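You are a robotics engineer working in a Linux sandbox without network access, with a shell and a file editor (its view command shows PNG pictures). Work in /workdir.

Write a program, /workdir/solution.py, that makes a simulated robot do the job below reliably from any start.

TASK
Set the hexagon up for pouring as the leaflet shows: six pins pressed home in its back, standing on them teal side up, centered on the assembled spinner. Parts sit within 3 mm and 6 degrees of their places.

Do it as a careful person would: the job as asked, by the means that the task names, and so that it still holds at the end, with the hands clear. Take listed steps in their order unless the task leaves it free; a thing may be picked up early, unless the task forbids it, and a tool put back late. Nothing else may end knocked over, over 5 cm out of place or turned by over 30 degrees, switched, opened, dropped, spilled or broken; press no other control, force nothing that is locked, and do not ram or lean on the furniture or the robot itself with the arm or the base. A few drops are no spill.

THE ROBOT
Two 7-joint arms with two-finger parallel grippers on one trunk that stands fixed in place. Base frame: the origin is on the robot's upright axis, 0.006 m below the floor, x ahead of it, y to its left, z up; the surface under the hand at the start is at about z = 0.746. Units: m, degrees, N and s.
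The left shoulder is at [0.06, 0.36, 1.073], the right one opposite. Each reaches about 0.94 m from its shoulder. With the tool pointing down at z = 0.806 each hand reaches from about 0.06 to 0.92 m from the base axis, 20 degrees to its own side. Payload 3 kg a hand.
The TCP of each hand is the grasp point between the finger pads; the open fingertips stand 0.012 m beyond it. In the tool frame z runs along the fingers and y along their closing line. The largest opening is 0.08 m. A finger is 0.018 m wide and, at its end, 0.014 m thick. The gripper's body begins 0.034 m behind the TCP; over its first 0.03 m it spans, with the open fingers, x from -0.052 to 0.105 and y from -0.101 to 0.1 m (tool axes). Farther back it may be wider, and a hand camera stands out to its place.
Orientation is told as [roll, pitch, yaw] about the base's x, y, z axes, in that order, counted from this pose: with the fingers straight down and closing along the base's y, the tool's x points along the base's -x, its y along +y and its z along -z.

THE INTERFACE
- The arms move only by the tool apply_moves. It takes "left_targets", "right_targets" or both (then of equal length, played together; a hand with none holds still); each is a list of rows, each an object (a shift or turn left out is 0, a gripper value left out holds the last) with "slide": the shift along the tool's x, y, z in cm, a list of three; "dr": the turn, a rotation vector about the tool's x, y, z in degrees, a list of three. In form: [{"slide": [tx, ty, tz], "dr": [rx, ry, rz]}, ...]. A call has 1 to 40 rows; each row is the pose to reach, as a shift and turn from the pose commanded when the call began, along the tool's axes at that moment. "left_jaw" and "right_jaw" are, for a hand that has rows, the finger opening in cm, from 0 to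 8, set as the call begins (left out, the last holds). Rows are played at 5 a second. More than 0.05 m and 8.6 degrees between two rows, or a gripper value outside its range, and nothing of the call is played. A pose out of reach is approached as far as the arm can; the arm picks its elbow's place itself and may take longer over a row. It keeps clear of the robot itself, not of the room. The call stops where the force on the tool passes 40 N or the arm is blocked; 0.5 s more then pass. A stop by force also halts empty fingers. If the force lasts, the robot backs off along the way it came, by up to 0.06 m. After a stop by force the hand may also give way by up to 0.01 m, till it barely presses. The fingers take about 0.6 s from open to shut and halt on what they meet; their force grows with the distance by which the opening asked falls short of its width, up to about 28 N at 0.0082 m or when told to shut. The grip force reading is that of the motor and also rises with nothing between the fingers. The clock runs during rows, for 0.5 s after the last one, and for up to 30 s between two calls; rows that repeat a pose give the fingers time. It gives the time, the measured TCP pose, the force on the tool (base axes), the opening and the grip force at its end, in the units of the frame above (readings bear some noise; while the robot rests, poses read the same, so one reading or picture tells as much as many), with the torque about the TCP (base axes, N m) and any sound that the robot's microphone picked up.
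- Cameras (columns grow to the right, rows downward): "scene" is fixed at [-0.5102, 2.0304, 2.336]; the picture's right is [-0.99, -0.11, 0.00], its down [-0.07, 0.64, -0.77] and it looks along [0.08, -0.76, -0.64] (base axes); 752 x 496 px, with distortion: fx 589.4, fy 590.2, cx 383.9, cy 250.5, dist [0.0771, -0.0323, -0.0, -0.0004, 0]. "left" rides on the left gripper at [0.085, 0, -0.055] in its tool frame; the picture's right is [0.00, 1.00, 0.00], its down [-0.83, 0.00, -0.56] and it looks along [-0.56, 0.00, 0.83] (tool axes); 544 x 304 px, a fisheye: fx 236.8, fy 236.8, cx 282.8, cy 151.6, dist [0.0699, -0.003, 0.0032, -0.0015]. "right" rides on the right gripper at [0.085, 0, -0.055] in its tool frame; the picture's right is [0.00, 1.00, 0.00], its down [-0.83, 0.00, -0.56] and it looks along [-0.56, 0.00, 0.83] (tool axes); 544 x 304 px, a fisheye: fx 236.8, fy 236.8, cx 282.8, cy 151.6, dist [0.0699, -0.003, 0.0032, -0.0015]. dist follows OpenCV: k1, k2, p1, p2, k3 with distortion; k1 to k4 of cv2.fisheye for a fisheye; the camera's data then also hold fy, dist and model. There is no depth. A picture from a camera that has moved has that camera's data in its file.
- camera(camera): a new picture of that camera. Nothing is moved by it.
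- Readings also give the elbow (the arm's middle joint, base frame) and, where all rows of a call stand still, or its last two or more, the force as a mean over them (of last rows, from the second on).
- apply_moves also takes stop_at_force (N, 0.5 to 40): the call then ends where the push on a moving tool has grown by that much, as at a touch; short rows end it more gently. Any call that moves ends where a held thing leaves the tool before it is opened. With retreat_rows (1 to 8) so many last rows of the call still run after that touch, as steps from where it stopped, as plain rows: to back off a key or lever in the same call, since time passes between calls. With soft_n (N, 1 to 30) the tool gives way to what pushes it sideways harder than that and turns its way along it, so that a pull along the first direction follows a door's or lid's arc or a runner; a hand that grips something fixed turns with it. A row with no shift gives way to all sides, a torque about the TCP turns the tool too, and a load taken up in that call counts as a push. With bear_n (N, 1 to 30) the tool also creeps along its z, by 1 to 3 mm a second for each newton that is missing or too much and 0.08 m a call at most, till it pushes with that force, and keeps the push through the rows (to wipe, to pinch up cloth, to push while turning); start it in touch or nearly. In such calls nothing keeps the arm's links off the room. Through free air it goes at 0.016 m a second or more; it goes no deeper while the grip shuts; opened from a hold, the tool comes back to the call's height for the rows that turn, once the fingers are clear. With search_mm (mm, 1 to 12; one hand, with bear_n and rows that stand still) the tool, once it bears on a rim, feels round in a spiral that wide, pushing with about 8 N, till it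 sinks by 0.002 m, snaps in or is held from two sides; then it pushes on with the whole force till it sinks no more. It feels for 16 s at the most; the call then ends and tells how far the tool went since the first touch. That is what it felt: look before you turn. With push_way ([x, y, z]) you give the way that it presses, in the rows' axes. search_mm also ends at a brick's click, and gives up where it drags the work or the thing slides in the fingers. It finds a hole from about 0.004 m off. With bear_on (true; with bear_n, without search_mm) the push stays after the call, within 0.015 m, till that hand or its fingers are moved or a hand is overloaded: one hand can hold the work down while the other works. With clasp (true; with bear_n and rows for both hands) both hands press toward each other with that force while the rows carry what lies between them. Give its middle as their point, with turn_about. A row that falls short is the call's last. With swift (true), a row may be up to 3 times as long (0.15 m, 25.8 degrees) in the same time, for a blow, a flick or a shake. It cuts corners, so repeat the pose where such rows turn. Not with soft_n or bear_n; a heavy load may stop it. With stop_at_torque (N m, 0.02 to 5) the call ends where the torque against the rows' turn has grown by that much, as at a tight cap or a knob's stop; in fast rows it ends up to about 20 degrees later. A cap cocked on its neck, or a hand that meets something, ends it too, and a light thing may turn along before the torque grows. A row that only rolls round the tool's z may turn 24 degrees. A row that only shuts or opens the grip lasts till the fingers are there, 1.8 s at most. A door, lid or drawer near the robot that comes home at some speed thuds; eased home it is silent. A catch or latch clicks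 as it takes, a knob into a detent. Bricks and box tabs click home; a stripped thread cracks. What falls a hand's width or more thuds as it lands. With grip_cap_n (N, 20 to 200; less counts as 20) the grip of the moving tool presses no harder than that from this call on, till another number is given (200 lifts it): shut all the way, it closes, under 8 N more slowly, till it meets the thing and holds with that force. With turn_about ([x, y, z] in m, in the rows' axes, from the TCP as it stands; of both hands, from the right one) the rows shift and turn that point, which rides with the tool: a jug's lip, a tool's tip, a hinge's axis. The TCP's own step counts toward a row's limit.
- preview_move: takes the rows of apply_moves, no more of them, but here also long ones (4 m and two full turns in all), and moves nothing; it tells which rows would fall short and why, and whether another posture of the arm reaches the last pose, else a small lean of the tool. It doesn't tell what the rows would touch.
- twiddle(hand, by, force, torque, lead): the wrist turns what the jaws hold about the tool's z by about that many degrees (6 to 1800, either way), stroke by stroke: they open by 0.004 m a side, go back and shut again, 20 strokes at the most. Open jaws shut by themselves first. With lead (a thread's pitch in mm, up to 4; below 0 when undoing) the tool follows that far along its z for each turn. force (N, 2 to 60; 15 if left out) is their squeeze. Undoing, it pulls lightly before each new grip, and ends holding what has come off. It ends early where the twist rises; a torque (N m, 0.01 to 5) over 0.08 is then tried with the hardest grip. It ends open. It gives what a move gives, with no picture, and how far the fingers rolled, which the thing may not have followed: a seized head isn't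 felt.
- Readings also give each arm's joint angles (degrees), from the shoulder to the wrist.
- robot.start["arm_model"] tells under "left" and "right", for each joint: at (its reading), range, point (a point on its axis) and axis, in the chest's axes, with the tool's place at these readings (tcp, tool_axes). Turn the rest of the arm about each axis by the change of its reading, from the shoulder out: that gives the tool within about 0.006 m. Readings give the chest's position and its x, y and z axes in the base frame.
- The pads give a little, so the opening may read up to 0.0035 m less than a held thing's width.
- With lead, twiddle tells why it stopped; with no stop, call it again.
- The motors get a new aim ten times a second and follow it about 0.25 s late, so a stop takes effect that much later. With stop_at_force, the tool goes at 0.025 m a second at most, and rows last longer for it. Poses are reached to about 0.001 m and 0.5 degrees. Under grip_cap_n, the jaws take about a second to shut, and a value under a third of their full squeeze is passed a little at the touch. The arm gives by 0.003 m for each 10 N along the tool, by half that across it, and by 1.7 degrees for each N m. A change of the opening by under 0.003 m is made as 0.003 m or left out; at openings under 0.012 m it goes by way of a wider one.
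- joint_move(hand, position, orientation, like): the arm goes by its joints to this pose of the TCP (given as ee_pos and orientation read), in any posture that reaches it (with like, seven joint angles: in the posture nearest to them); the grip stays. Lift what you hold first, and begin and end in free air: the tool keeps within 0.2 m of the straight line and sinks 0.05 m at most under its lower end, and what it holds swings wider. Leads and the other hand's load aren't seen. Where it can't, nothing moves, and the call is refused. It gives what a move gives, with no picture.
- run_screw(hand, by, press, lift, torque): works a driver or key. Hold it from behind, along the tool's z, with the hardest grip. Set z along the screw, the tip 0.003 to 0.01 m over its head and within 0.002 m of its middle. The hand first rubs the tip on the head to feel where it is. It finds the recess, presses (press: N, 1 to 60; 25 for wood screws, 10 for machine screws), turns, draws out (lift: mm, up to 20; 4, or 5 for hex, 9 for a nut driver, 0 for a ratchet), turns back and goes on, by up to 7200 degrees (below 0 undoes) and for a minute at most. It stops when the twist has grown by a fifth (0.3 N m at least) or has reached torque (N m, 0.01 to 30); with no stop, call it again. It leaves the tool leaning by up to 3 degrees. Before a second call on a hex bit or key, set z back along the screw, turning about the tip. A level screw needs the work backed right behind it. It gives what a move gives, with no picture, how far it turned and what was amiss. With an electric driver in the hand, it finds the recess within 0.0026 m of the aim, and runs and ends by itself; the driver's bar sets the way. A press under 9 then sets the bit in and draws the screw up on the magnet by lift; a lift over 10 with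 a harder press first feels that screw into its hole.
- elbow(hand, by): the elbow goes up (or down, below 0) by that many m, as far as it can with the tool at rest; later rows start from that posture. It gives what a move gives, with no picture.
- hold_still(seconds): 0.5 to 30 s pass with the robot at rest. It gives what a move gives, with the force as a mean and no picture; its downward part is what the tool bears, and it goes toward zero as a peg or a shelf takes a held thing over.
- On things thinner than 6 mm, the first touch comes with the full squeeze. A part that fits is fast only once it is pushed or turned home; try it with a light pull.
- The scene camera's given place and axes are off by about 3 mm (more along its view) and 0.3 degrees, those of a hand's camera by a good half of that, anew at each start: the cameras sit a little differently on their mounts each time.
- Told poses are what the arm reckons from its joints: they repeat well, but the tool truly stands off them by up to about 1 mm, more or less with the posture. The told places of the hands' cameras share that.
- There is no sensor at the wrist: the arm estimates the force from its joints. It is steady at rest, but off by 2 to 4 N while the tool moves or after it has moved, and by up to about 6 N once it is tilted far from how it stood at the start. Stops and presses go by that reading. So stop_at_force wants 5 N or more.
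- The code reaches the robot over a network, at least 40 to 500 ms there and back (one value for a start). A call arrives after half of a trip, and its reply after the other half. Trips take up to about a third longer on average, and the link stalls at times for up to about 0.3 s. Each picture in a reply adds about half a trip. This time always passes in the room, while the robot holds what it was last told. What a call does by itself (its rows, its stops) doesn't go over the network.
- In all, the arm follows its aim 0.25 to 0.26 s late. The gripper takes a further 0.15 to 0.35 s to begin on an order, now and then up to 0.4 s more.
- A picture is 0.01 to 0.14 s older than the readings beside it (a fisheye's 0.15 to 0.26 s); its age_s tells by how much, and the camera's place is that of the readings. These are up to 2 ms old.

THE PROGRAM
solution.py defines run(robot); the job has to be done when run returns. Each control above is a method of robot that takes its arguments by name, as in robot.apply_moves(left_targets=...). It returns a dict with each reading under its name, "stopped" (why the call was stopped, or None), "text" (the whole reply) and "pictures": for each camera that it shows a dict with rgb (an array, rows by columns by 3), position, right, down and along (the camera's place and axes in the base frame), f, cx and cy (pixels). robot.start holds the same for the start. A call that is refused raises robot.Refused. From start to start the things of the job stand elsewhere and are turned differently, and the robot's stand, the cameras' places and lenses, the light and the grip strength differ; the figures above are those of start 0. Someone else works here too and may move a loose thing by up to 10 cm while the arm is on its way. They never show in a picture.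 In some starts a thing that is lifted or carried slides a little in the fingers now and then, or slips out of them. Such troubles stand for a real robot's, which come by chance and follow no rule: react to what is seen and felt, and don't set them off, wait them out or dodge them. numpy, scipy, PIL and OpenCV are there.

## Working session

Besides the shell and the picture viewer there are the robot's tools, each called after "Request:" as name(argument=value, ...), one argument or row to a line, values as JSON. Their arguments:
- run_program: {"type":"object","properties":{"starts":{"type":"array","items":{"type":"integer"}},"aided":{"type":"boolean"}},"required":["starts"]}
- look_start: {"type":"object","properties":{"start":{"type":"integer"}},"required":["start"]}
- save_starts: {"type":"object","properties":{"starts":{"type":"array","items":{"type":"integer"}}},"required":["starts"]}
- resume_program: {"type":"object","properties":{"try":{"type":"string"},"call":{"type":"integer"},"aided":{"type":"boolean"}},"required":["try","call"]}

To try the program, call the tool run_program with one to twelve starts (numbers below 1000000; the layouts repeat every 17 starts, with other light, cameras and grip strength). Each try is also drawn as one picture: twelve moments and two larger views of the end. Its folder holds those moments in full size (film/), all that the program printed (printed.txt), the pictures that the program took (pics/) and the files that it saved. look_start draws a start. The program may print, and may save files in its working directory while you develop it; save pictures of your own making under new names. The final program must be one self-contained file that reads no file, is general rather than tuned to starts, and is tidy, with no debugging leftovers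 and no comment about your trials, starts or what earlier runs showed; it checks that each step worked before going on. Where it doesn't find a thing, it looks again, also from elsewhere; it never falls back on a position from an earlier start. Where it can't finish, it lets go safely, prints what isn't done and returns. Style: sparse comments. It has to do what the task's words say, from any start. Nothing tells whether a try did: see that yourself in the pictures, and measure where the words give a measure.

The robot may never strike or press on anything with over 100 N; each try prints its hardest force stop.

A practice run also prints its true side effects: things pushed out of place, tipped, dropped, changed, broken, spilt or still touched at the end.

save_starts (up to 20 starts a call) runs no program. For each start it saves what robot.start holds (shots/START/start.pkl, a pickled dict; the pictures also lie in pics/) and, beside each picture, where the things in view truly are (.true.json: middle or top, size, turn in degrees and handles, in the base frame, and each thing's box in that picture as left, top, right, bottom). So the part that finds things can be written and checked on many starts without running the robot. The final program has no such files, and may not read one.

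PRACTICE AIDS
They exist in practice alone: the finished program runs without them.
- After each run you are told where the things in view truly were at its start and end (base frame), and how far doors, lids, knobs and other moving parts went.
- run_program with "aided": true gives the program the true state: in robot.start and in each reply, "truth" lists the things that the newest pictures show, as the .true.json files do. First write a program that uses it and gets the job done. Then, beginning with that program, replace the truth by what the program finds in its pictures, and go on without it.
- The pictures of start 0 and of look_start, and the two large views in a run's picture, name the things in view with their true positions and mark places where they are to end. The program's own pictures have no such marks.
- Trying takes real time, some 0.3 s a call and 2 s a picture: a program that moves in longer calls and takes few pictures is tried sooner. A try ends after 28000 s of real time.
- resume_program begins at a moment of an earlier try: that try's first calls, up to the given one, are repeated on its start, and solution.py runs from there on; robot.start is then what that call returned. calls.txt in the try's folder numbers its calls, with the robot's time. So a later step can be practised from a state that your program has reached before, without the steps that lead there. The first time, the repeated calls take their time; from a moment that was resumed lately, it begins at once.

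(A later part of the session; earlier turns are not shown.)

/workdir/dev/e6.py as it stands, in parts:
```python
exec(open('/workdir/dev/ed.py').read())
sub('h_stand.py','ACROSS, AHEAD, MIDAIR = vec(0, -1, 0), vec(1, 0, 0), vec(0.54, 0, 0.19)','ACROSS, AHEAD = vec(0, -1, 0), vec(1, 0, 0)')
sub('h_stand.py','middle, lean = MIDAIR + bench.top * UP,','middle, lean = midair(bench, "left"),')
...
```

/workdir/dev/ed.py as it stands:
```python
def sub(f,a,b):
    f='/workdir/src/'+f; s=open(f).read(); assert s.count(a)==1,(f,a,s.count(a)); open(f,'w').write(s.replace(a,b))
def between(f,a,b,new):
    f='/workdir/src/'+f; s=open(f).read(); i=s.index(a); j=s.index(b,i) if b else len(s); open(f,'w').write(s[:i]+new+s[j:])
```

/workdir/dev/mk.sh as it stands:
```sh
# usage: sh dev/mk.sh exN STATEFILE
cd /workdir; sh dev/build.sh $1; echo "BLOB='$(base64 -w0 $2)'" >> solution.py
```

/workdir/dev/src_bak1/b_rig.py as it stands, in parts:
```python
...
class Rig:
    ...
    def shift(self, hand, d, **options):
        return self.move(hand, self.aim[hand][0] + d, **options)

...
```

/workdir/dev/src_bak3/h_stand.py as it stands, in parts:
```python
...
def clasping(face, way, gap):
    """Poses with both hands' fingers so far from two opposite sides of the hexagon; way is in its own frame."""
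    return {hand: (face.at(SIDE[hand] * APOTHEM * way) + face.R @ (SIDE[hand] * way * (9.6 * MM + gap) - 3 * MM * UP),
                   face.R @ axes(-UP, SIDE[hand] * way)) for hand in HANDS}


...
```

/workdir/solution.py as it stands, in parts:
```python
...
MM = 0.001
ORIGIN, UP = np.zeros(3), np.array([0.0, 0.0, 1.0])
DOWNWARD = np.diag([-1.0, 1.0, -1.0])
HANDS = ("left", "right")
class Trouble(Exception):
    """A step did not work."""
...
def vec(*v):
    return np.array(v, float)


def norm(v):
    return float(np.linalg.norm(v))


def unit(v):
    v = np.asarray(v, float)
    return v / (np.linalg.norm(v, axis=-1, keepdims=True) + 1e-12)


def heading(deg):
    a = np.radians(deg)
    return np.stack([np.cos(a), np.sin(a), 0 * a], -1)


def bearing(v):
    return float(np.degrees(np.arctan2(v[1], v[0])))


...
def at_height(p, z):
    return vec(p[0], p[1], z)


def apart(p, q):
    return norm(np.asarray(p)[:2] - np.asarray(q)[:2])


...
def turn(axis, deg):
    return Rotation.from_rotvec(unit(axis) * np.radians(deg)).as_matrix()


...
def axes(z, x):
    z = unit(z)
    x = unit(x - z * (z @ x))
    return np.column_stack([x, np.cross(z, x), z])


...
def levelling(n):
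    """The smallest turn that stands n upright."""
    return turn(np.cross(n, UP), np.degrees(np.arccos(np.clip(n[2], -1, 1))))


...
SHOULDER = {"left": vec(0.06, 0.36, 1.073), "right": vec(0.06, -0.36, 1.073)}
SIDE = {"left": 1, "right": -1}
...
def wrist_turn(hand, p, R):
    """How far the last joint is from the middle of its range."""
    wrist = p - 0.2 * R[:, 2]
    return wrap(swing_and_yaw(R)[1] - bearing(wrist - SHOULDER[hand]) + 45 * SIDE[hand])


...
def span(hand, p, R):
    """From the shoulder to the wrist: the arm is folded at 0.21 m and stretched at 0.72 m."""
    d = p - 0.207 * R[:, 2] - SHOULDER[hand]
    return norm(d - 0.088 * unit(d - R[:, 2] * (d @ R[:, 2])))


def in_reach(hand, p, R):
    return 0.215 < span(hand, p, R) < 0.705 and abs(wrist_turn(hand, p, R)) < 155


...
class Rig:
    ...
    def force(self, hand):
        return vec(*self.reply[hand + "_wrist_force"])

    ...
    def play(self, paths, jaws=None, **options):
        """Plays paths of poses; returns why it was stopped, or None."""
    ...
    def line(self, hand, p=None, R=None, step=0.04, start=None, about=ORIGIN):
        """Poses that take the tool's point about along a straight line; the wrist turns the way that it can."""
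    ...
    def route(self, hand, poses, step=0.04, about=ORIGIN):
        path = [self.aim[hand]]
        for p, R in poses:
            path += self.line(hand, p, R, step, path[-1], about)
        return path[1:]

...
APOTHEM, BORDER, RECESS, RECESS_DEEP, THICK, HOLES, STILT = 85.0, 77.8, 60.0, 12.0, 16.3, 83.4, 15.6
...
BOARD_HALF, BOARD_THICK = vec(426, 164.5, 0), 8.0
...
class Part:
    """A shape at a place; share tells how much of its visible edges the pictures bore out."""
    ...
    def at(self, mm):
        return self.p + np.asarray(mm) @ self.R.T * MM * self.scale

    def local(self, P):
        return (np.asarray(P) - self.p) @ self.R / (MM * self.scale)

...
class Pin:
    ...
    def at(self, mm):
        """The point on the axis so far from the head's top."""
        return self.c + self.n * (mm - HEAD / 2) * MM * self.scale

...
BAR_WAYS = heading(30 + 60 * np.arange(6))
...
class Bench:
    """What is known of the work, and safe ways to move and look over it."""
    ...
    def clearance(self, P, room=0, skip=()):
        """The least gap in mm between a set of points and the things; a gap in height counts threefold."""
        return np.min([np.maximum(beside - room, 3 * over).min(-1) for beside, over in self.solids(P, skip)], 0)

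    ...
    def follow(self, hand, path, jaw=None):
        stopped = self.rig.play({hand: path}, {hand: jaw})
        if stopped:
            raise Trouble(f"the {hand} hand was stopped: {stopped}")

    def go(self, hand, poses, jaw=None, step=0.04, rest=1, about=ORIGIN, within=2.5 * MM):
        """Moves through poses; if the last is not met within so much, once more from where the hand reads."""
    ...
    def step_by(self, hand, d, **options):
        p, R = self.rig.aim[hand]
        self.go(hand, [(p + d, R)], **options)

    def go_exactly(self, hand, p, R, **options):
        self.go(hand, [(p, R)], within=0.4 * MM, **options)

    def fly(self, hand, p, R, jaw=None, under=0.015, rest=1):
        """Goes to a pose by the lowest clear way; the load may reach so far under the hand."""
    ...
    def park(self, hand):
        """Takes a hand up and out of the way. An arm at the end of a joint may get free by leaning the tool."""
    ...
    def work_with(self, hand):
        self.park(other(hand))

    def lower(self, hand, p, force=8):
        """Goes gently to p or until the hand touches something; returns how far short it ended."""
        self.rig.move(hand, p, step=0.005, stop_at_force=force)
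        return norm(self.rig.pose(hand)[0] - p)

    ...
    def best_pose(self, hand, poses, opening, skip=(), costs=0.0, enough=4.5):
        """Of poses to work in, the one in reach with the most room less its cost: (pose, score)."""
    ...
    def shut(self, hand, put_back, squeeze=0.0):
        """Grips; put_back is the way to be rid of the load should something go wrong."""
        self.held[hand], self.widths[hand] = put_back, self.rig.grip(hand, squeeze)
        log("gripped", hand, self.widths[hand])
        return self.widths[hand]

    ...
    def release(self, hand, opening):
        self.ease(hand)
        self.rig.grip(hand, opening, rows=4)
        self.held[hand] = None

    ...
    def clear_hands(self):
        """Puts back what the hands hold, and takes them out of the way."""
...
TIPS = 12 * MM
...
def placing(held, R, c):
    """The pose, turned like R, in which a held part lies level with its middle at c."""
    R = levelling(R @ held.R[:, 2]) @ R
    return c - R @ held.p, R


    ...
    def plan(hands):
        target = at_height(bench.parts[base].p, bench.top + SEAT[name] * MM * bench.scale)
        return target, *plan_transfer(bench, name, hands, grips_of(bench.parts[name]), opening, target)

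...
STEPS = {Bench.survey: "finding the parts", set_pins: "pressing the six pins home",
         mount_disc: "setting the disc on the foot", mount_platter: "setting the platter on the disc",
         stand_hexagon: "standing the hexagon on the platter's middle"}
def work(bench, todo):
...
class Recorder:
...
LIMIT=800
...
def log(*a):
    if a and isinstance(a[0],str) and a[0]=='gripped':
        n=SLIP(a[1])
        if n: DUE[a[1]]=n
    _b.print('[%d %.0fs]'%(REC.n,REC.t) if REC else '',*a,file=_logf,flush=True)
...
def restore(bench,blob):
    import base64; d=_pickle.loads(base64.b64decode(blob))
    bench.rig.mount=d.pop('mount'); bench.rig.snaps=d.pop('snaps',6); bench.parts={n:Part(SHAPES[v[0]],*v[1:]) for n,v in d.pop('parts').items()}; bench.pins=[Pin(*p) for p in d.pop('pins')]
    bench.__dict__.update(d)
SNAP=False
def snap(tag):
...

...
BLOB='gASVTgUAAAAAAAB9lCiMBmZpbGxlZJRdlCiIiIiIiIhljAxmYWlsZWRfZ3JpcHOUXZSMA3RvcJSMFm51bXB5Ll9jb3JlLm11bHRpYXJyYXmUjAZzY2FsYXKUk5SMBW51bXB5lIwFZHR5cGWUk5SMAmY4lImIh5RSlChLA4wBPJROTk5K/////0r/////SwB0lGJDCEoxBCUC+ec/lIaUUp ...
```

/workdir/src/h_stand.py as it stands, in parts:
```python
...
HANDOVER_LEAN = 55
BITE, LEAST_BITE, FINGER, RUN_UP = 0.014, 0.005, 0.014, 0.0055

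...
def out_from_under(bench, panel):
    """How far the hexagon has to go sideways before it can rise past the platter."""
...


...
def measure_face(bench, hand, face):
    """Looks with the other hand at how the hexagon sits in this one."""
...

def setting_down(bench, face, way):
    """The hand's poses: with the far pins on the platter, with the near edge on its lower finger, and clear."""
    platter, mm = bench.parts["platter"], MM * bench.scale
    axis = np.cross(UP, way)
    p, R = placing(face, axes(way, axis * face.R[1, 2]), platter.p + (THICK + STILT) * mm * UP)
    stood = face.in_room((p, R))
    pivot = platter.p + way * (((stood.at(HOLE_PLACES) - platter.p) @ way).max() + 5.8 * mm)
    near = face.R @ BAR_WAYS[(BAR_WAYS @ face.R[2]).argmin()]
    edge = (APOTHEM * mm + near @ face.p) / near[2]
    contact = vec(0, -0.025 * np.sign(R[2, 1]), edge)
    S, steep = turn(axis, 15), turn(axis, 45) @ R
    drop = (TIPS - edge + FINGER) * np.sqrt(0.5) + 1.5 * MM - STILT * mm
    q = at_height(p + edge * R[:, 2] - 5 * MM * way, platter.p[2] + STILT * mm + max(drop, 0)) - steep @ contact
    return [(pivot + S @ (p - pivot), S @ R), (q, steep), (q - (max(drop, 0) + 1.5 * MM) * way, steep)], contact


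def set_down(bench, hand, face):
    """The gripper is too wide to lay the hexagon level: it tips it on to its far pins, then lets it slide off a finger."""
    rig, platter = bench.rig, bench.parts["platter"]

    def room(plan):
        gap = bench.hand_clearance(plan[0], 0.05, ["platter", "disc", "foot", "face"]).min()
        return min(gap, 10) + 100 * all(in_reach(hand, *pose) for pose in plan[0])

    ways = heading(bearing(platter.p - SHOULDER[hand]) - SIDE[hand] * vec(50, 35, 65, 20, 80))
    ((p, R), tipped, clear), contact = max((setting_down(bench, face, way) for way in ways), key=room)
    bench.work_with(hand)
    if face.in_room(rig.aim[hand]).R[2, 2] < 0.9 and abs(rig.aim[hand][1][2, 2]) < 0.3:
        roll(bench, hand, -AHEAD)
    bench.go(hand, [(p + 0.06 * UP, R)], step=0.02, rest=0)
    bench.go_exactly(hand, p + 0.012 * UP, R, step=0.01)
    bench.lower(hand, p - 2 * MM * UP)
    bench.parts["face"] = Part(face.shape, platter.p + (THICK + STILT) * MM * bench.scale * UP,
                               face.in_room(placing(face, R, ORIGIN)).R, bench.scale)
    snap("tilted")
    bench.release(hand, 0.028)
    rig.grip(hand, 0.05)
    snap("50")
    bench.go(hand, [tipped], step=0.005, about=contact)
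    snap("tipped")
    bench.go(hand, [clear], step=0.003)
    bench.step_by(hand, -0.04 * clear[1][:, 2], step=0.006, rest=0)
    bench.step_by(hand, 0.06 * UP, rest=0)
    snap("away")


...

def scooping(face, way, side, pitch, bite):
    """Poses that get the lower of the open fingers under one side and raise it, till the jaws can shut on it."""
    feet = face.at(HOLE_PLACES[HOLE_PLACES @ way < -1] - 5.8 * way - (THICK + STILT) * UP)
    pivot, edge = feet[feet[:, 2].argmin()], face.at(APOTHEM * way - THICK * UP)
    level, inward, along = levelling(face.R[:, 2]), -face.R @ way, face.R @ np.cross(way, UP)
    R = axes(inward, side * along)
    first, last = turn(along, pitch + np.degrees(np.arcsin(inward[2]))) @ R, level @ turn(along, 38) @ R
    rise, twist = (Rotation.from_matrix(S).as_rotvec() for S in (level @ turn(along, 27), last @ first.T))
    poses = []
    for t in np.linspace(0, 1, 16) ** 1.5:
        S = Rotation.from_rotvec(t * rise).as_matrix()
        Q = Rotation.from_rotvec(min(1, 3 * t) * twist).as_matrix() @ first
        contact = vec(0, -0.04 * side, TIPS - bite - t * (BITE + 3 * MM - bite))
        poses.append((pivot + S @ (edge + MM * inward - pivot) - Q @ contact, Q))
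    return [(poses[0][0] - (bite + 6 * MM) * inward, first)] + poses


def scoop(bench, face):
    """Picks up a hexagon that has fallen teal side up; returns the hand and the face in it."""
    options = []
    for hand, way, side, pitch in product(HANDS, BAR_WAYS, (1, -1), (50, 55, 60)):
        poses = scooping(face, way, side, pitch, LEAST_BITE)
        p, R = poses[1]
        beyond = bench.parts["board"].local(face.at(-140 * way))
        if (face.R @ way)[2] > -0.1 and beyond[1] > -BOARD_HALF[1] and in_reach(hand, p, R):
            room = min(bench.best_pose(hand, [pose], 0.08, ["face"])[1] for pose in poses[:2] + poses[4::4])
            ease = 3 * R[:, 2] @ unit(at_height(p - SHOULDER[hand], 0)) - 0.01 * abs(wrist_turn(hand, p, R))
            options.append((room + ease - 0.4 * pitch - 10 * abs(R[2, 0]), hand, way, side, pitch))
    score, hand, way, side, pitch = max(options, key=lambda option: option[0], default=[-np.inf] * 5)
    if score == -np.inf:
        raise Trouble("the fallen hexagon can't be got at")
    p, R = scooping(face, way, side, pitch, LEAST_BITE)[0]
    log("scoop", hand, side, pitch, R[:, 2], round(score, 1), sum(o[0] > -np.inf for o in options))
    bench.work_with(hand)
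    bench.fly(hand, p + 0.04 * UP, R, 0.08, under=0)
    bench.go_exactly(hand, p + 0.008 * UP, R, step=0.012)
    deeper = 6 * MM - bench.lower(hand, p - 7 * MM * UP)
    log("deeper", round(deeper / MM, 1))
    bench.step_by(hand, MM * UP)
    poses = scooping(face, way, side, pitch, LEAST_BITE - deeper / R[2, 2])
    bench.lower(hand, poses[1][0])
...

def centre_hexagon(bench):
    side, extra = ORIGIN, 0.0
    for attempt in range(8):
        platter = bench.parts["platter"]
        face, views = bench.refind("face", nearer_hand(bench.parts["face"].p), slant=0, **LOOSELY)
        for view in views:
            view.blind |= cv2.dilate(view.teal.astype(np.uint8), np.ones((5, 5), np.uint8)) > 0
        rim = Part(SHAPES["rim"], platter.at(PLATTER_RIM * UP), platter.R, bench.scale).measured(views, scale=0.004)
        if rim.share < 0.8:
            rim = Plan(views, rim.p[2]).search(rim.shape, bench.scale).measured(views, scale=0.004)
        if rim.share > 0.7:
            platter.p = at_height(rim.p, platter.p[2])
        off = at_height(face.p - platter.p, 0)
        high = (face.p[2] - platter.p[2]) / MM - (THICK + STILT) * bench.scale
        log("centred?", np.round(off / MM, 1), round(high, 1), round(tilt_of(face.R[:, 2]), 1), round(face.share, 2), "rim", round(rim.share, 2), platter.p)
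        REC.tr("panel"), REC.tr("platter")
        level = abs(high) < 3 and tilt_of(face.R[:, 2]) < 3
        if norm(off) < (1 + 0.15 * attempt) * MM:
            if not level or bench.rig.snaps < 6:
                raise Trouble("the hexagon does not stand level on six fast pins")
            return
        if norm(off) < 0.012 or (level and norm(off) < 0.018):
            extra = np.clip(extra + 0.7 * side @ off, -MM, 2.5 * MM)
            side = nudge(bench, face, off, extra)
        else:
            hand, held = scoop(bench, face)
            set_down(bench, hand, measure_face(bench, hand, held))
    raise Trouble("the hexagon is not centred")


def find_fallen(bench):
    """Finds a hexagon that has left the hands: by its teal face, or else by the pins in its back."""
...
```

```bash
cd /workdir && python3 - <<'E'
exec(open('/workdir/dev/ed.py').read())
between('h_stand.py','def scooping(','def centre_hexagon','''def clasping(face, way, lean, gap):
    """Both hands' poses with the fingers' flanks at two opposite sides of the hexagon, the left one's that way."""
    poses = {}
    for hand in HANDS:
        side = SIDE[hand] * way
        R = face.R @ turn(np.cross(UP, side), lean) @ axes(-UP, side)
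        poses[hand] = face.at(APOTHEM * side - THICK * UP) + gap * face.R @ side - R @ FLANK, R
    return poses


def plan_clasp(bench, face):
    """The sides to clasp, the hands' lean and the hexagon on the platter, with the most room at both ends."""
    stood = bench.parts["platter"].p + (THICK + STILT) * MM * bench.scale * UP
    options = []
    for way, lean, spin in product(BAR_WAYS, (15, 5, 25), (0, 25, -25)):
        goal = Part(face.shape, stood, turn(UP, spin) @ levelling(face.R[:, 2]) @ face.R, bench.scale)
        abreast = [(place.R @ way)[1] for place in (face, goal)]
        if min(abreast) > 0.4:
            room = min(bench.best_pose(hand, [pose], SPREAD, ["face"], enough=10)[1]
                       for place in (face, goal) for hand, pose in clasping(place, way, lean, RUN_UP).items())
            options.append((room + 5 * sum(abreast) - 0.02 * abs(spin) - 0.1 * abs(lean - 15), way, lean, goal))
    score, *plan = max(options, key=lambda option: option[0])
    log("clasp", face.R @ plan[0], plan[1], plan[2].R @ plan[0], round(score, 1), sum(o[0] > -np.inf for o in options))
    if score == -np.inf:
        raise Trouble("the fallen hexagon can't be got at")
    return plan


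def carry_back(bench, face):
    """Takes a hexagon that has fallen teal side up between both hands, and stands it on the platter."""
    def step_both(shift, step, **options):
        return rig.play({h: rig.line(h, rig.aim[h][0] + shift(rig.aim[h][1]), step=step) for h in HANDS}, **options)

    rig = bench.rig
    way, lean, goal = plan_clasp(bench, face)
    poses = clasping(face, way, lean, RUN_UP)
    bench.park("right")
    for hand, (p, R) in poses.items():
        bench.fly(hand, p + 0.04 * UP, R, SPREAD, under=0)
        bench.go_exactly(hand, p + 0.022 * UP, R, step=0.012)
        if bench.lower(hand, p) > 3 * MM:
            raise Trouble("something is in the way of the fingers")
    rig.play({h: [rig.aim[h]] * 10 for h in HANDS}, **CLASP)
    left, right = (p + R @ FLANK for p, R in map(rig.pose, HANDS))
    log("clasped", round(norm(left - right) / MM - 2 * APOTHEM * bench.scale, 1), rig.force("left"), rig.force("right"))
    snap("clasped")
    (p, R), (q, Q) = (rig.aim[h] for h in HANDS)
    middle, out = (left + right) / 2 + THICK * MM * bench.scale * face.R[:, 2], out_from_under(bench, face)
    about, last, high = (middle - p) @ R, goal.R @ face.R.T @ R, goal.p[2] + 0.025
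    places = [(middle + 0.003 * UP, R), (middle + 0.003 * UP + out, R), (at_height(middle + out, high + 0.01), R),
              (at_height(goal.p, high), last), (goal.p + 0.006 * UP, last)]
    path = rig.route("left", [(c - S @ about, S) for c, S in places], 0.015, about)
    stopped = rig.play({"left": path, "right": [(c + S @ R.T @ (q - p), S @ R.T @ Q) for c, S in path]}, **CLASP)
    log("carried", rig.force("left"), rig.force("right"))
    snap("carried")
    step_both(lambda _: -(0.1 if stopped else 0.007) * UP, 0.004, stop_at_force=6)
    step_both(lambda S: 0.008 * unit(at_height(S[:, 0], 0)), 0.003)
    step_both(lambda S: 0.03 * S[:, 0] + 0.08 * UP, 0.015)
    if stopped:
        raise Trouble(f"the hands were stopped: {stopped}")
    bench.parts["face"] = goal


''')
sub('h_stand.py','''            hand, held = scoop(bench, face)
            set_down(bench, hand, measure_face(bench, hand, held))
''','''            carry_back(bench, face)
''')
sub('h_stand.py','BITE, LEAST_BITE, FINGER, RUN_UP = 0.014, 0.005, 0.014, 0.0055','''BITE, FINGER, RUN_UP, SPREAD = 0.014, 0.014, 0.0055, 0.03
FLANK = vec(-0.009, 0, TIPS)
CLASP = dict(clasp=True, bear_n=9)''')
E
cat > dev/ex41.py <<'E'

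def run(robot):
    global REC,LIMIT,SNAP
    REC=Recorder(robot); bench=Bench(REC); restore(bench,BLOB); LIMIT=900
    rng=np.random.default_rng(SEED)
    for k in range(COUNT):
        try:
            find_fallen(bench)
            centre_hexagon(bench)
            log('SNAPS',bench.rig.snaps)
            real=bench.parts['platter']
            for _ in range(3000):
                c=bench.parts['board'].at([rng.uniform(-330,330),rng.uniform(-70,80),0])
                if apart(c,real.p)>0.22 and abs(c[1])<0.3 and bench.clearance(c+0.1*heading(np.arange(0,360,10))+0.003*UP,0,['face'])>3: break
            global plan_clasp
            pc=plan_clasp
            def fake(bench,face):
                class B:
                    parts=dict(platter=Part(real.shape,c,real.R,real.scale)); scale=bench.scale; best_pose=bench.best_pose
                way,lean,goal=pc(B,face)
                for _ in range(10):
                    g=Part(goal.shape,goal.p,turn(UP,rng.uniform(-40,40))@goal.R,goal.scale)
                    if all(bench.best_pose(h,[q],SPREAD,['face'])[0] for h,q in clasping(g,way,lean,0.01).items()): return way,lean,g
                return way,lean,goal
            plan_clasp=fake
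            try: carry_back(bench,bench.parts['face'])
            finally: plan_clasp=pc
            log('LAID',c); bench.clear_hands()
        except (Trouble,REC.Refused) as t:
            log('TROUBLE',t); bench.clear_hands()
        except Exception: log(_tb.format_exc()); return
    bench.setbacks=1
    work(bench,list(STEPS)[4:]); bench.clear_hands()
E
python3 - <<'E'
exec(open('/workdir/dev/ed.py').read())
sub('h_stand.py','goal.R @ face.R.T @ R, goal.p[2] + 0.025','goal.R @ face.R.T @ R, max(goal.p[2], middle[2]) + 0.025')
E
sh dev/mk.sh ex41 runs/055_start445/state_trouble448.pkl; echo "SEED=1; COUNT=4" >> solution.py
```

```text
(no output)
```

Request:
resume_program(
  try="055_start445",
  call=448,
  aided=true,
)

```text
start 445: the program ran to its end; ended at 1877 s after 404 calls; force stops 0; side effects: none; picture: runs/058_start445/film.png
truly, at the start (base frame, m): spinner foot middle [0.544, 0.206, 0.77], turned -99.0 degrees; small turntable disc middle [0.336, 0.246, 0.77], turned -170.0 degrees; round drip platter middle [0.452, 0.485, 0.771], turned -76.0 degrees; small hexagon panel middle [0.628, -0.011, 0.758], turned -44.0 degrees; jumbo pin middle [0.435, 0.129, 0.756], turned -124.0 degrees; jumbo pin middle [0.463, -0.026, 0.756], turned -44.0 degrees; jumbo pin middle [0.403, -0.076, 0.756], turned -157.0 degrees; jumbo pin middle [0.436, -0.102, 0.764], turned 104.0 degrees; jumbo pin middle [0.405, -0.129, 0.756], turned 97.0 degrees; jumbo pin middle [0.403, -0.23, 0.748], turned -166.0 degrees; spinner kit board middle [0.486, 0.189, 0.756], turned -76.0 degrees
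truly, at the end (base frame, m): spinner foot middle [0.544, 0.206, 0.77], turned -99.0 degrees; small turntable disc middle [0.544, 0.206, 0.793], turned -171.0 degrees; round drip platter middle [0.545, 0.207, 0.803], turned -137.0 degrees; small hexagon panel middle [0.632, -0.037, 0.773], turned 176.0 degrees; rumpled yellow t-shirt middle [0.528, 0.752, 0.778], its own corners (two of the hem, then the upper outer ends) [[0.51, 0.83, 0.744], [0.537, 0.762, 0.744], [0.45, 0.685, 0.743], [0.596, 0.825, 0.743]], the middle of its top edge [0.535, 0.669, 0.747], 19% lying open
While standing the hexagon on the platter's middle: the fallen hexagon can't be got at
While standing the hexagon on the platter's middle: the fallen hexagon can't be got at
While standing the hexagon on the platter's middle: the fallen hexagon can't be got at
While standing the hexagon on the platter's middle: the fallen hexagon can't be got at
While standing the hexagon on the platter's middle: the fallen hexagon can't be got at
While standing the hexagon on the platter's middle: the fallen hexagon can't be got at
While standing the hexagon on the platter's middle: the fallen hexagon can't be got at
While standing the hexagon on the platter's middle: the fallen hexagon can't be got at
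While standing the hexagon on the platter's middle: the fallen hexagon can't be got at
While standing the hexagon on the platter's middle: the fallen hexagon can't be got at
While standing the hexagon on the platter's middle: the fallen hexagon can't be got at
While standing the hexagon on the platter's middle: the fallen hexagon can't be got at
While standing the hexagon on the platter's middle: the fallen hexagon can't be got at
```

```bash
cd /workdir && grep -v "teal \[\|TRUTH platter\|refind\|hunt\|fallen\|^\[[0-9]* [0-9]*s\] \[" runs/058_start445/log.txt | cut -c1-170 | uniq -f2
```

```text
[6 890s]    TRUTH panel [0.614, -0.045, 0.774] -152.0 180 [0.766, 0.783]
[15 916s] centred? [  68.4 -251.6    0. ] -51.7 0.5 1.0 rim 0.98 [0.5456 0.2078 0.8007]
[15 916s]    TRUTH panel [0.614, -0.045, 0.774] -152.0 180 [0.766, 0.783]
[15 916s] clasp [-0.4571  0.8894 -0.0065] 5 [-0.0384  0.9993 -0.    ] 17.9 2
[23 935s]    text: heard: pop, pop, pop, pop
[23 935s] clasped -13.8 [-0.8  1.3 -0.1] [ 2.5 -2.4 -1.7]
[24 942s]    text: heard: snap, snap, snap, snap
[24 942s] carried [ 0.3 -0.3  0.4] [-1.3 -0.1 -0.7]
[36 973s] centred? [  69.3 -253.9    0. ] -51.9 0.4 1.0 rim 0.97 [0.5458 0.2076 0.8007]
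[36 973s]    TRUTH panel [0.615, -0.047, 0.773] -153.0 180 [0.765, 0.782]
[36 973s] clasp [-0.4388  0.8986 -0.0018] 5 [-0.0179  0.9998 -0.    ] 18.0 2
[45 992s] clasped -14.5 [-1.6  4.9  2.8] [ 3.9 -3.4 -2.1]
[46 999s] carried [2.5 8.5 0.7] [-1.2 -9.3  1.1]
[59 1032s] centred? [  73.3 -246.7    0. ] -51.7 0.0 0.99 rim 0.95 [0.5455 0.2079 0.8007]
[59 1032s]    TRUTH panel [0.618, -0.04, 0.774] -167.0 180 [0.765, 0.783]
[59 1032s] clasp [-0.212   0.9773  0.0006] 5 [-0.212   0.9773  0.    ] 18.8 3
[69 1052s]    text: heard: pop, pop, pop, pop
[69 1052s] clasped -14.0 [0.3 2.4 1.9] [ 1.3 -4.8 -1.8]
[70 1058s]    text: heard: snap, snap, snap
[70 1058s] carried [ 0.7  7.9 -0.6] [-0.2 -8.6  1.5]
[84 1092s] centred? [  73.4 -249.9    0. ] -52.1 0.6 1.0 rim 0.97 [0.5457 0.2078 0.8007]
[84 1092s]    TRUTH panel [0.618, -0.043, 0.773] -168.0 180 [0.765, 0.782]
[84 1092s] clasp [-0.1959  0.9806 -0.0035] 5 [-0.1959  0.9806 -0.    ] 18.8 3
[92 1110s] clasped -15.1 [-1.7  3.6  2.9] [ 0.9 -5.3 -1.7]
[93 1117s] carried [-0.6  9.7  0.8] [  1.4 -10.4  -0.4]
[106 1152s] centred? [  87.1 -244.4    0. ] -51.8 0.7 1.0 rim 0.99 [0.5454 0.2077 0.8007]
[106 1152s]    TRUTH panel [0.632, -0.037, 0.773] 176.0 180 [0.765, 0.782]
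[106 1152s] clasp [0.0695 0.9975 0.0112] 15 [0.0695 0.9976 0.    ] -inf 0
[116 1168s]    TRUTH panel [0.632, -0.037, 0.773] 176.0 180 [0.765, 0.782]
[125 1196s] centred? [  86.7 -244.3    0. ] -52.5 0.4 1.0 rim 0.99 [0.5461 0.2077 0.8007]
[125 1196s]    TRUTH panel [0.632, -0.037, 0.773] 176.0 180 [0.765, 0.782]
[125 1196s] clasp [0.0702 0.9975 0.0066] 15 [0.0702 0.9975 0.    ] -inf 0
[134 1211s]    TRUTH panel [0.632, -0.037, 0.773] 176.0 180 [0.765, 0.782]
[143 1242s] centred? [  87.  -244.5    0. ] -52.2 0.8 0.98 rim 0.92 [0.5456 0.2079 0.8007]
[143 1242s]    TRUTH panel [0.632, -0.037, 0.773] 176.0 180 [0.765, 0.782]
[143 1242s] clasp [0.898  0.44   0.0052] 15 [0.898 0.44  0.   ] -inf 0
[152 1256s]    TRUTH panel [0.632, -0.037, 0.773] 176.0 180 [0.765, 0.782]
[161 1288s] centred? [  87.  -244.5    0. ] -52.1 0.5 0.98 rim 0.9 [0.5454 0.2079 0.8007]
[161 1288s]    TRUTH panel [0.632, -0.037, 0.773] 176.0 180 [0.765, 0.782]
[161 1288s] clasp [0.0694 0.9975 0.0091] 15 [0.0694 0.9976 0.    ] -inf 0
[170 1302s]    TRUTH panel [0.632, -0.037, 0.773] 176.0 180 [0.765, 0.782]
[179 1331s] centred? [  86.8 -244.5    0. ] -52.4 0.7 0.98 rim 0.99 [0.5456 0.2077 0.8007]
[179 1331s]    TRUTH panel [0.632, -0.037, 0.773] 176.0 180 [0.765, 0.782]
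[179 1331s] clasp [0.0682 0.9976 0.012 ] 15 [0.0682 0.9977 0.    ] -inf 0
[182 1340s] CHECKPOINT trouble182
[188 1346s]    TRUTH panel [0.632, -0.037, 0.773] 176.0 180 [0.765, 0.782]
[197 1377s] centred? [  86.9 -244.4    0. ] -52.2 0.5 0.99 rim 0.99 [0.5458 0.2079 0.8007]
[197 1377s]    TRUTH panel [0.632, -0.037, 0.773] 176.0 180 [0.765, 0.782]
[197 1377s] clasp [0.0716 0.9974 0.0047] 15 [0.0716 0.9974 0.    ] -inf 0
[200 1385s] CHECKPOINT trouble200
[206 1391s]    TRUTH panel [0.632, -0.037, 0.773] 176.0 180 [0.765, 0.782]
[215 1423s] centred? [  87.1 -244.5    0. ] -52.0 0.7 0.99 rim 0.94 [0.5455 0.2079 0.8007]
[215 1423s]    TRUTH panel [0.632, -0.037, 0.773] 176.0 180 [0.765, 0.782]
[215 1423s] clasp [0.8986 0.4387 0.0051] 15 [0.8986 0.4387 0.    ] -inf 0
[218 1431s] CHECKPOINT trouble218
[224 1437s]    TRUTH panel [0.632, -0.037, 0.773] 176.0 180 [0.765, 0.782]
[234 1466s] centred? [  87.  -244.3    0. ] -52.4 0.5 0.99 rim 0.96 [0.5459 0.2077 0.8007]
[234 1466s]    TRUTH panel [0.632, -0.037, 0.773] 176.0 180 [0.765, 0.782]
[234 1466s] clasp [0.0692 0.9976 0.0069] 15 [0.0692 0.9976 0.    ] -inf 0
[238 1476s] CHECKPOINT trouble238
[244 1481s]    TRUTH panel [0.632, -0.037, 0.773] 176.0 180 [0.765, 0.782]
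[253 1513s] centred? [  86.8 -244.3    0. ] -52.3 0.4 0.98 rim 0.98 [0.546  0.2079 0.8007]
[253 1513s]    TRUTH panel [0.632, -0.037, 0.773] 176.0 180 [0.765, 0.782]
[253 1513s] clasp [ 0.8991  0.4377 -0.0002] 15 [ 0.8991  0.4377 -0.    ] -inf 0
[256 1520s] CHECKPOINT trouble256
[262 1526s]    TRUTH panel [0.632, -0.037, 0.773] 176.0 180 [0.765, 0.782]
[271 1559s] centred? [  87.  -244.6    0. ] -52.2 0.6 1.0 rim 0.93 [0.5457 0.2079 0.8007]
[271 1559s]    TRUTH panel [0.632, -0.037, 0.773] 176.0 180 [0.765, 0.782]
[271 1559s] clasp [0.0689 0.9976 0.0102] 15 [0.0689 0.9976 0.    ] -inf 0
[274 1566s] CHECKPOINT trouble274
[280 1572s]    TRUTH panel [0.632, -0.037, 0.773] 176.0 180 [0.765, 0.782]
[289 1600s] centred? [  86.5 -244.1    0. ] -52.5 0.2 0.99 rim 1.0 [0.5461 0.2078 0.8007]
[289 1600s]    TRUTH panel [0.632, -0.037, 0.773] 176.0 180 [0.765, 0.782]
[289 1600s] clasp [0.0705 0.9975 0.0027] 15 [0.0705 0.9975 0.    ] -inf 0
[292 1608s] CHECKPOINT trouble292
[298 1613s]    TRUTH panel [0.632, -0.037, 0.773] 176.0 180 [0.765, 0.782]
[307 1645s] centred? [  86.6 -244.3    0. ] -52.4 0.6 0.98 rim 1.0 [0.5462 0.2076 0.8007]
[307 1645s]    TRUTH panel [0.632, -0.037, 0.773] 176.0 180 [0.765, 0.782]
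[307 1645s] clasp [0.8989 0.4382 0.0036] 15 [0.8989 0.4382 0.    ] -inf 0
[310 1653s] CHECKPOINT trouble310
[316 1658s]    TRUTH panel [0.632, -0.037, 0.773] 176.0 180 [0.765, 0.782]
[325 1690s] centred? [  87.1 -244.4    0. ] -52.3 0.4 1.0 rim 0.96 [0.5456 0.2078 0.8007]
[325 1690s]    TRUTH panel [0.632, -0.037, 0.773] 176.0 180 [0.765, 0.782]
[325 1690s] clasp [0.069  0.9976 0.0057] 15 [0.069  0.9976 0.    ] -inf 0
[328 1698s] CHECKPOINT trouble328
[334 1704s]    TRUTH panel [0.632, -0.037, 0.773] 176.0 180 [0.765, 0.782]
[344 1733s] centred? [  87.1 -244.4    0. ] -52.4 0.7 1.0 rim 0.96 [0.5456 0.2077 0.8007]
[344 1733s]    TRUTH panel [0.632, -0.037, 0.773] 176.0 180 [0.765, 0.782]
[344 1733s] clasp [0.0692 0.9976 0.0104] 15 [0.0692 0.9976 0.    ] -inf 0
[347 1741s] CHECKPOINT trouble347
[353 1747s]    TRUTH panel [0.632, -0.037, 0.773] 176.0 180 [0.765, 0.782]
[362 1778s] centred? [  86.9 -244.5    0. ] -52.1 0.6 0.99 rim 1.0 [0.5456 0.2079 0.8007]
[362 1778s]    TRUTH panel [0.632, -0.037, 0.773] 176.0 180 [0.765, 0.782]
[362 1778s] clasp [0.898  0.4399 0.0079] 15 [0.898 0.44  0.   ] -inf 0
[365 1786s] CHECKPOINT trouble365
[371 1792s]    TRUTH panel [0.632, -0.037, 0.773] 176.0 180 [0.765, 0.782]
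[380 1824s] centred? [  86.6 -244.6    0. ] -52.2 0.8 0.99 rim 0.99 [0.546  0.2077 0.8007]
[380 1824s]    TRUTH panel [0.632, -0.037, 0.773] 176.0 180 [0.765, 0.782]
[380 1824s] clasp [0.0672 0.9976 0.0143] 15 [0.0672 0.9977 0.    ] -inf 0
[383 1832s] CHECKPOINT trouble383
[389 1837s]    TRUTH panel [0.632, -0.037, 0.773] 176.0 180 [0.765, 0.782]
[398 1866s] centred? [  87.  -244.3    0. ] -52.4 0.4 1.0 rim 0.99 [0.5457 0.2078 0.8007]
[398 1866s]    TRUTH panel [0.632, -0.037, 0.773] 176.0 180 [0.765, 0.782]
[398 1866s] clasp [0.0701 0.9975 0.0065] 15 [0.0701 0.9975 0.    ] -inf 0
[402 1875s] CHECKPOINT trouble402
```

```bash
cd /workdir && python3 - <<'E'
exec(open('/workdir/dev/ed.py').read())
between('h_stand.py','def clasping(','def centre_hexagon','''def scooping(face, way, side, pitch, bite):
    """Poses that get the lower of the open fingers under one side and raise it, till the jaws can shut on it."""
    edge, inward, along = face.at(APOTHEM * way - THICK * UP), -face.R @ way, face.R @ np.cross(way, UP)
    first = turn(along, pitch + np.degrees(np.arcsin(inward[2]))) @ axes(inward, side * along)
    poses = []
    for t in np.linspace(0, 1, 7) ** 1.5:
        R = turn(along, t * (35 - pitch)) @ first
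        poses.append((edge + MM * inward + t * (0.03 * UP + 0.006 * inward) - R @ vec(0, -0.04 * side, TIPS - bite), R))
    return [(poses[0][0] - (bite + 6 * MM) * inward, first)] + poses


def plan_scoop(bench, face):
    options = []
    for hand, way, side, pitch in product(HANDS, BAR_WAYS, (1, -1), (50, 55, 60)):
        poses = scooping(face, way, side, pitch, LEAST_BITE)
        p, R = poses[1]
        beyond = bench.parts["board"].local(face.at(-140 * way))
        if (face.R @ way)[2] > -0.1 and beyond[1] > -BOARD_HALF[1] and in_reach(hand, p, R):
            room = min(bench.best_pose(hand, [pose], 0.08, ["face"])[1] for pose in poses[:2] + poses[4::3])
            ease = 3 * R[:, 2] @ unit(at_height(p - SHOULDER[hand], 0)) - 0.01 * abs(wrist_turn(hand, p, R))
            options.append((room + ease - 0.4 * pitch - 10 * abs(R[2, 0]), hand, way, side, pitch))
    score, *plan = max(options, key=lambda option: option[0], default=[-np.inf])
    if score == -np.inf:
        raise Trouble("the fallen hexagon can't be got at")
    log("scoop", plan[0], -face.R @ plan[1], plan[2:], round(score, 1), sum(o[0] > -np.inf for o in options))
    return plan


def scoop(bench, face):
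    """Picks up a hexagon that has fallen teal side up; returns the hand and the face in it.

    Only a fingertip fits under it, so it is then rested on its far edge and taken deeper.
    """
    def grip_edge():
        if not 0.007 < bench.shut(hand, lambda: set_down(bench, hand, held), squeeze=0.004) < 0.022:
            bench.release(hand, 0.08)
            raise Trouble("the fingers did not get the hexagon's edge")

    hand, way, side, pitch = plan_scoop(bench, face)
    mm, turned = MM * bench.scale, axes(vec(0, side, 0), -UP) @ axes(UP, way).T
    held = Part(face.shape, vec(0, side * THICK / 2, APOTHEM) * mm + (TIPS - BITE) * UP, turned, bench.scale)
    p, R = scooping(face, way, side, pitch, LEAST_BITE)[0]
    bench.work_with(hand)
    bench.fly(hand, p + 0.04 * UP, R, 0.08, under=0)
    bench.go_exactly(hand, p + 0.008 * UP, R, step=0.012)
    deeper = 6 * MM - bench.lower(hand, p - 7 * MM * UP)
    log("deeper", round(deeper / MM, 1))
    bench.step_by(hand, MM * UP)
    poses = scooping(face, way, side, pitch, LEAST_BITE - deeper / R[2, 2])
    bench.lower(hand, poses[1][0])
    bench.follow(hand, poses[2:])
    grip_edge()
    snap("shut")

    R = turn(np.cross(R[:, 2], UP), 15) @ axes(-UP, side * np.cross(UP, R[:, 2]))
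    p = face.at(-(THICK + STILT) * UP) - (2 * APOTHEM * mm - LEAST_BITE + TIPS) * R[:, 2]
    bench.go(hand, [(poses[-1][0] + 0.07 * UP, poses[-1][1]), (p + 0.015 * UP, R)], step=0.015)
    bench.lower(hand, p - 0.015 * UP, force=6)
    log("rested", round((bench.rig.pose(hand)[0][2] - p[2]) / MM, 1), bench.rig.force(hand))
    bench.release(hand, 0.021)
    bench.step_by(hand, (BITE - LEAST_BITE) * R[:, 2], step=0.004)
    grip_edge()

    middle = bench.parts["platter"].p + 0.13 * UP
    way = setting_ways(bench, hand)[0]
    level = axes(way, side * np.cross(UP, way))
    bench.go(hand, [(p + 0.08 * UP, R), (middle - level @ held.p, level)], step=0.015, about=held.p, rest=2)
    return hand, held


''')
sub('h_stand.py','''            carry_back(bench, face)
''','''            hand, held = scoop(bench, face)
            set_down(bench, hand, measure_face(bench, hand, held))
''')
sub('h_stand.py','''BITE, FINGER, RUN_UP, SPREAD = 0.014, 0.014, 0.0055, 0.03
FLANK = vec(-0.009, 0, TIPS)
CLASP = dict(clasp=True, bear_n=9)''','BITE, LEAST_BITE, FINGER, RUN_UP = 0.014, 0.005, 0.014, 0.0055')
sub('h_stand.py','''    ways = heading(bearing(platter.p - SHOULDER[hand]) - SIDE[hand] * vec(50, 35, 65, 20, 80))
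    ((p, R), tipped, clear), contact = max((setting_down(bench, face, way) for way in ways), key=room)
''','''    ((p, R), tipped, clear), contact = max((setting_down(bench, face, way) for way in setting_ways(bench, hand)), key=room)
''')
sub('h_stand.py','''def setting_down(''','''def setting_ways(bench, hand):
    """Ways in which a level hand can point over the platter, the easiest first."""
    return heading(bearing(bench.parts["platter"].p - SHOULDER[hand]) - SIDE[hand] * vec(50, 35, 65, 20, 80))


def setting_down(''')
E
cat > dev/ex41.py <<'E'

def run(robot):
    global REC,LIMIT
    REC=Recorder(robot); bench=Bench(REC); restore(bench,BLOB); LIMIT=600
    rng=np.random.default_rng(SEED); bad=0
    if 'hexagon' in bench.parts: work(bench,list(STEPS)[4:]); bench.clear_hands()
    for k in range(COUNT):
        try:
            find_fallen(bench)
            face=bench.parts['face']
            hand,held=scoop(bench,face)
            log('JOINTS',hand,bench.rig.reply[hand+'_joint angles'],'snaps',bench.rig.snaps)
            h0=held; held=measure_face(bench,hand,held); log('BITE',round((BITE-(held.p-h0.p)[2])/MM,1))
            real=bench.parts['platter']
            for _ in range(3000):
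                c=bench.parts['board'].at([rng.uniform(-330,330),rng.uniform(-50,60),0])
                if apart(c,real.p)>0.24 and abs(c[1])<0.3 and bench.clearance(c+0.1*heading(np.arange(0,360,10))+0.003*UP,0,['face'])>3 and span(hand,c,DOWNWARD)<0.7: break
            way=heading(bearing(c-SHOULDER[hand])-SIDE[hand]*rng.uniform(10,50)); axis=np.cross(UP,way)
            p,R=placing(held,axes(way,axis*held.R[1,2]),c+(THICK+STILT)*MM*bench.scale*UP)
            pivot=c+way*0.078; S=turn(axis,40)
            bench.work_with(hand); del bench.parts['face']
            bench.go(hand,[(pivot+S@(p-pivot)+0.13*UP,S@R),(pivot+S@(p-pivot)+0.004*UP,S@R)],step=0.02)
            bench.release(hand,0.08); bench.step_by(hand,-0.03*(S@R)[:,2],step=0.01); bench.park(hand)
            log('LAID',c)
        except Trouble as t:
            log('TROUBLE',t); bench.clear_hands(); bad+=1
            if bad>3: return
        except Exception: log(_tb.format_exc()); return
    find_fallen(bench); centre_hexagon(bench); bench.clear_hands()
E
cat > dev/lg.sh <<'E'
grep -v "teal \[\|TRUTH\|refind\|hunt\|fallen\|as much as was asked\|face in hand\|^\[[0-9]* [0-9]*s\] \[" $1/log.txt | cut -c1-150
E
sh dev/mk.sh ex41 runs/055_start445/state_trouble448.pkl; echo "SEED=1; COUNT=7" >> solution.py
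```

```text
(no output)
```

Request:
resume_program(
  try="055_start445",
  call=448,
  aided=true,
)

```text
start 445: the program crashed; ended at 1541 s after 284 calls; force stops 0; side effects: none; picture: runs/059_start445/film.png
truly, at the start (base frame, m): spinner foot middle [0.544, 0.206, 0.77], turned -99.0 degrees; small turntable disc middle [0.336, 0.246, 0.77], turned -170.0 degrees; round drip platter middle [0.452, 0.485, 0.771], turned -76.0 degrees; small hexagon panel middle [0.628, -0.011, 0.758], turned -44.0 degrees; jumbo pin middle [0.435, 0.129, 0.756], turned -124.0 degrees; jumbo pin middle [0.463, -0.026, 0.756], turned -44.0 degrees; jumbo pin middle [0.403, -0.076, 0.756], turned -157.0 degrees; jumbo pin middle [0.436, -0.102, 0.764], turned 104.0 degrees; jumbo pin middle [0.405, -0.129, 0.756], turned 97.0 degrees; jumbo pin middle [0.403, -0.23, 0.748], turned -166.0 degrees; spinner kit board middle [0.486, 0.189, 0.756], turned -76.0 degrees
truly, at the end (base frame, m): spinner foot middle [0.544, 0.206, 0.77], turned -99.0 degrees; small turntable disc middle [0.544, 0.206, 0.793], turned -171.0 degrees; round drip platter middle [0.544, 0.206, 0.803], turned -138.0 degrees; small hexagon panel middle [0.595, -0.029, 0.772], turned -108.0 degrees; jumbo pin middle [0.65, 0.202, 0.813], turned -98.0 degrees; jumbo pin middle [0.552, -0.098, 0.756], turned 12.0 degrees; jumbo pin middle [0.53, -0.113, 0.756], turned 127.0 degrees; jumbo pin middle [0.514, 0.059, 0.756], turned 153.0 degrees; spinner kit board middle [0.487, 0.189, 0.756], turned -76.0 degrees; spinner leaflet middle [0.858, 0.2, 0.875], turned -78.0 degrees
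Traceback (most recent call last):
  File "solution.py", line 2261, in run
    find_fallen(bench); centre_hexagon(bench); bench.clear_hands()
                        ~~~~~~~~~~~~~~^^^^^^^
  File "solution.py", line 2101, in centre_hexagon
    hand, held = scoop(bench, face)
                 ~~~~~^^^^^^^^^^^^^
  File "solution.py", line 2057, in scoop
    grip_edge()
    ~~~~~~~~~^^
  File "solution.py", line 2042, in grip_edge
    raise Trouble("the fingers did not get the hexagon's edge")
<run_path>.Trouble: the fingers did not get the hexagon's edge
```

```bash
cd /workdir && sh dev/lg.sh runs/059_start445
```

```text
[11 903s] scoop right [ 0.9989 -0.0468  0.0012] [-1, 50] -13.9 24
[16 919s] deeper 0.2
[20 926s] gripped right 0.0038
[22 929s] TROUBLE the fingers did not get the hexagon's edge
[38 960s] scoop right [-0.4165  0.9091 -0.0088] [1, 50] -16.0 22
[43 974s] deeper 0.7
[47 981s]    text: heard: pop, pop
[47 981s] gripped right 0.0106
[49 988s] rested -1.7 [ 0.  -0.4 -2.2]
[51 991s]    text: heard: thud
[53 995s] gripped right 0.0048
[55 998s] TROUBLE the fingers did not get the hexagon's edge
[69 1024s] scoop right [ 0.9946 -0.1028 -0.0156] [-1, 50] -14.2 27
[73 1032s] deeper 2.3
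[77 1040s] gripped right 0.0108
[79 1046s] rested -3.9 [-0.2  0.   0.5]
[83 1052s] gripped right 0.0108
[85 1064s] JOINTS right [-30.1, 92.7, 78.4, 109.6, 21.2, 21.5, -209.2] snaps 4
[90 1074s] BITE 13.8
[96 1098s] LAID [ 0.5858 -0.0936  0.7491]
[108 1116s] scoop right [ 0.9997 -0.0243 -0.0005] [-1, 50] -14.4 21
[112 1125s] deeper 2.3
[116 1132s] gripped right 0.0112
[118 1138s] rested 0.8 [-0.5  1.4 -1.9]
[122 1144s] gripped right 0.0112
[124 1157s] JOINTS right [-29.9, 92.5, 78.3, 109.7, 20.7, 21.4, -208.6] snaps 4
[129 1166s] BITE 12.6
[130 1173s]    text: right hand out of reach, approached as far as the arm can: row 30 (row 30: joint 6 at its end (1 is at the shoulder); short by 0.
[130 1173s] TROUBLE the right hand was stopped: out of reach
[156 1229s] scoop right [0.7761 0.6305 0.0072] [-1, 50] -14.1 42
[161 1245s] deeper 5.2
[165 1252s] gripped right 0.0114
[167 1259s] rested 2.7 [-2.  -1.4  3.7]
[171 1265s] gripped right 0.011
[173 1276s] JOINTS right [-31.5, 98.7, 79.7, 110.5, 6.4, 19.8, -199.0] snaps 4
[178 1286s] BITE 21.0
[184 1310s] LAID [ 0.5461 -0.0466  0.7491]
[195 1326s] scoop left [ 0.9935 -0.1122 -0.017 ] [1, 50] -13.9 24
[199 1335s] deeper 4.1
[203 1342s] gripped left 0.0116
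[205 1349s] rested -6.5 [1.6 1.2 3.7]
[209 1356s] gripped left 0.0114
[211 1366s] JOINTS left [-106.7, 98.7, 65.9, 152.2, -16.6, 19.8, -189.4] snaps 4
[216 1379s] BITE 21.3
[222 1404s] LAID [ 0.5899 -0.0642  0.7491]
[233 1424s] scoop left [ 0.8613 -0.5081  0.0024] [1, 50] -14.2 29
[237 1432s] deeper 2.7
[241 1439s]    text: heard: pop, pop
[241 1439s] gripped left 0.011
[242 1443s]    text: heard: pop
[243 1446s] rested -5.1 [ 1.9 -0.1  4.7]
[247 1452s] gripped left 0.0112
[248 1461s] JOINTS left [-104.3, 92.0, 69.7, 153.3, 2.3, 17.9, -202.1] snaps 1
[253 1473s] BITE 17.9
[257 1484s]    text: heard: pop
[259 1497s] LAID [ 0.5615 -0.0367  0.7491]
[274 1523s] centred? [  11.3 -250.4    0. ] -48.9 4.6 0.99 rim 0.92 [0.5448 0.2066 0.8007]
[274 1523s] scoop left [ 0.9348 -0.3529  0.0401] [1, 55] -16.8 13
[278 1531s] deeper -0.1
[282 1538s] gripped left 0.0052
```

```bash
cd /workdir && python3 - <<'E'
exec(open('/workdir/dev/ed.py').read())
between('h_stand.py','    first = turn(along, pitch + np','def plan_scoop','''    steep, poses = pitch + np.degrees(np.arcsin(inward[2])), []
    for t in np.linspace(0, 1, 9) ** 1.5:
        R = turn(along, np.interp(t, (0, 0.75), (steep, 27))) @ axes(inward, side * along)
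        contact = edge + (3 + 14 * t) * MM * inward + 46 * t * MM * face.R[:, 2]
        poses.append((contact - R @ vec(0, -0.04 * side, TIPS - bite), R))
    return [(poses[0][0] - (bite + 8 * MM) * inward, poses[0][1])] + poses


''')
sub('h_stand.py','''ease = 3 * R[:, 2] @ unit(at_height(p - SHOULDER[hand], 0)) - 0.01 * abs(wrist_turn(hand, p, R))''',
 '''ease = 3 * R[:, 2] @ unit(at_height(p - SHOULDER[hand], 0)) - 1.2 * side * SIDE[hand]''')
sub('h_stand.py','poses[:2] + poses[4::3]','poses[:2] + poses[5::2]')
E
sh dev/mk.sh ex41 runs/055_start445/state_trouble448.pkl; echo "SEED=2; COUNT=7" >> solution.py
```

```text
(no output)
```

Request:
resume_program(
  try="055_start445",
  call=448,
  aided=true,
)

```text
start 445: the program ran to its end; ended at 1270 s after 179 calls; force stops 0; side effects: none; picture: runs/060_start445/film.png
truly, at the start (base frame, m): spinner foot middle [0.544, 0.206, 0.77], turned -99.0 degrees; small turntable disc middle [0.336, 0.246, 0.77], turned -170.0 degrees; round drip platter middle [0.452, 0.485, 0.771], turned -76.0 degrees; small hexagon panel middle [0.628, -0.011, 0.758], turned -44.0 degrees; jumbo pin middle [0.435, 0.129, 0.756], turned -124.0 degrees; jumbo pin middle [0.463, -0.026, 0.756], turned -44.0 degrees; jumbo pin middle [0.403, -0.076, 0.756], turned -157.0 degrees; jumbo pin middle [0.436, -0.102, 0.764], turned 104.0 degrees; jumbo pin middle [0.405, -0.129, 0.756], turned 97.0 degrees; jumbo pin middle [0.403, -0.23, 0.748], turned -166.0 degrees; spinner kit board middle [0.486, 0.189, 0.756], turned -76.0 degrees
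truly, at the end (base frame, m): spinner foot middle [0.544, 0.206, 0.77], turned -99.0 degrees; small turntable disc middle [0.545, 0.206, 0.793], turned -171.0 degrees; round drip platter middle [0.545, 0.207, 0.803], turned -137.0 degrees; small hexagon panel middle [0.551, -0.059, 0.773], turned -169.0 degrees; jumbo pin middle [0.47, -0.075, 0.762], turned 57.0 degrees; rumpled yellow t-shirt middle [0.528, 0.752, 0.778], its own corners (two of the hem, then the upper outer ends) [[0.51, 0.83, 0.744], [0.537, 0.762, 0.744], [0.45, 0.685, 0.743], [0.596, 0.825, 0.743]], the middle of its top edge [0.535, 0.669, 0.747], 19% lying open
```

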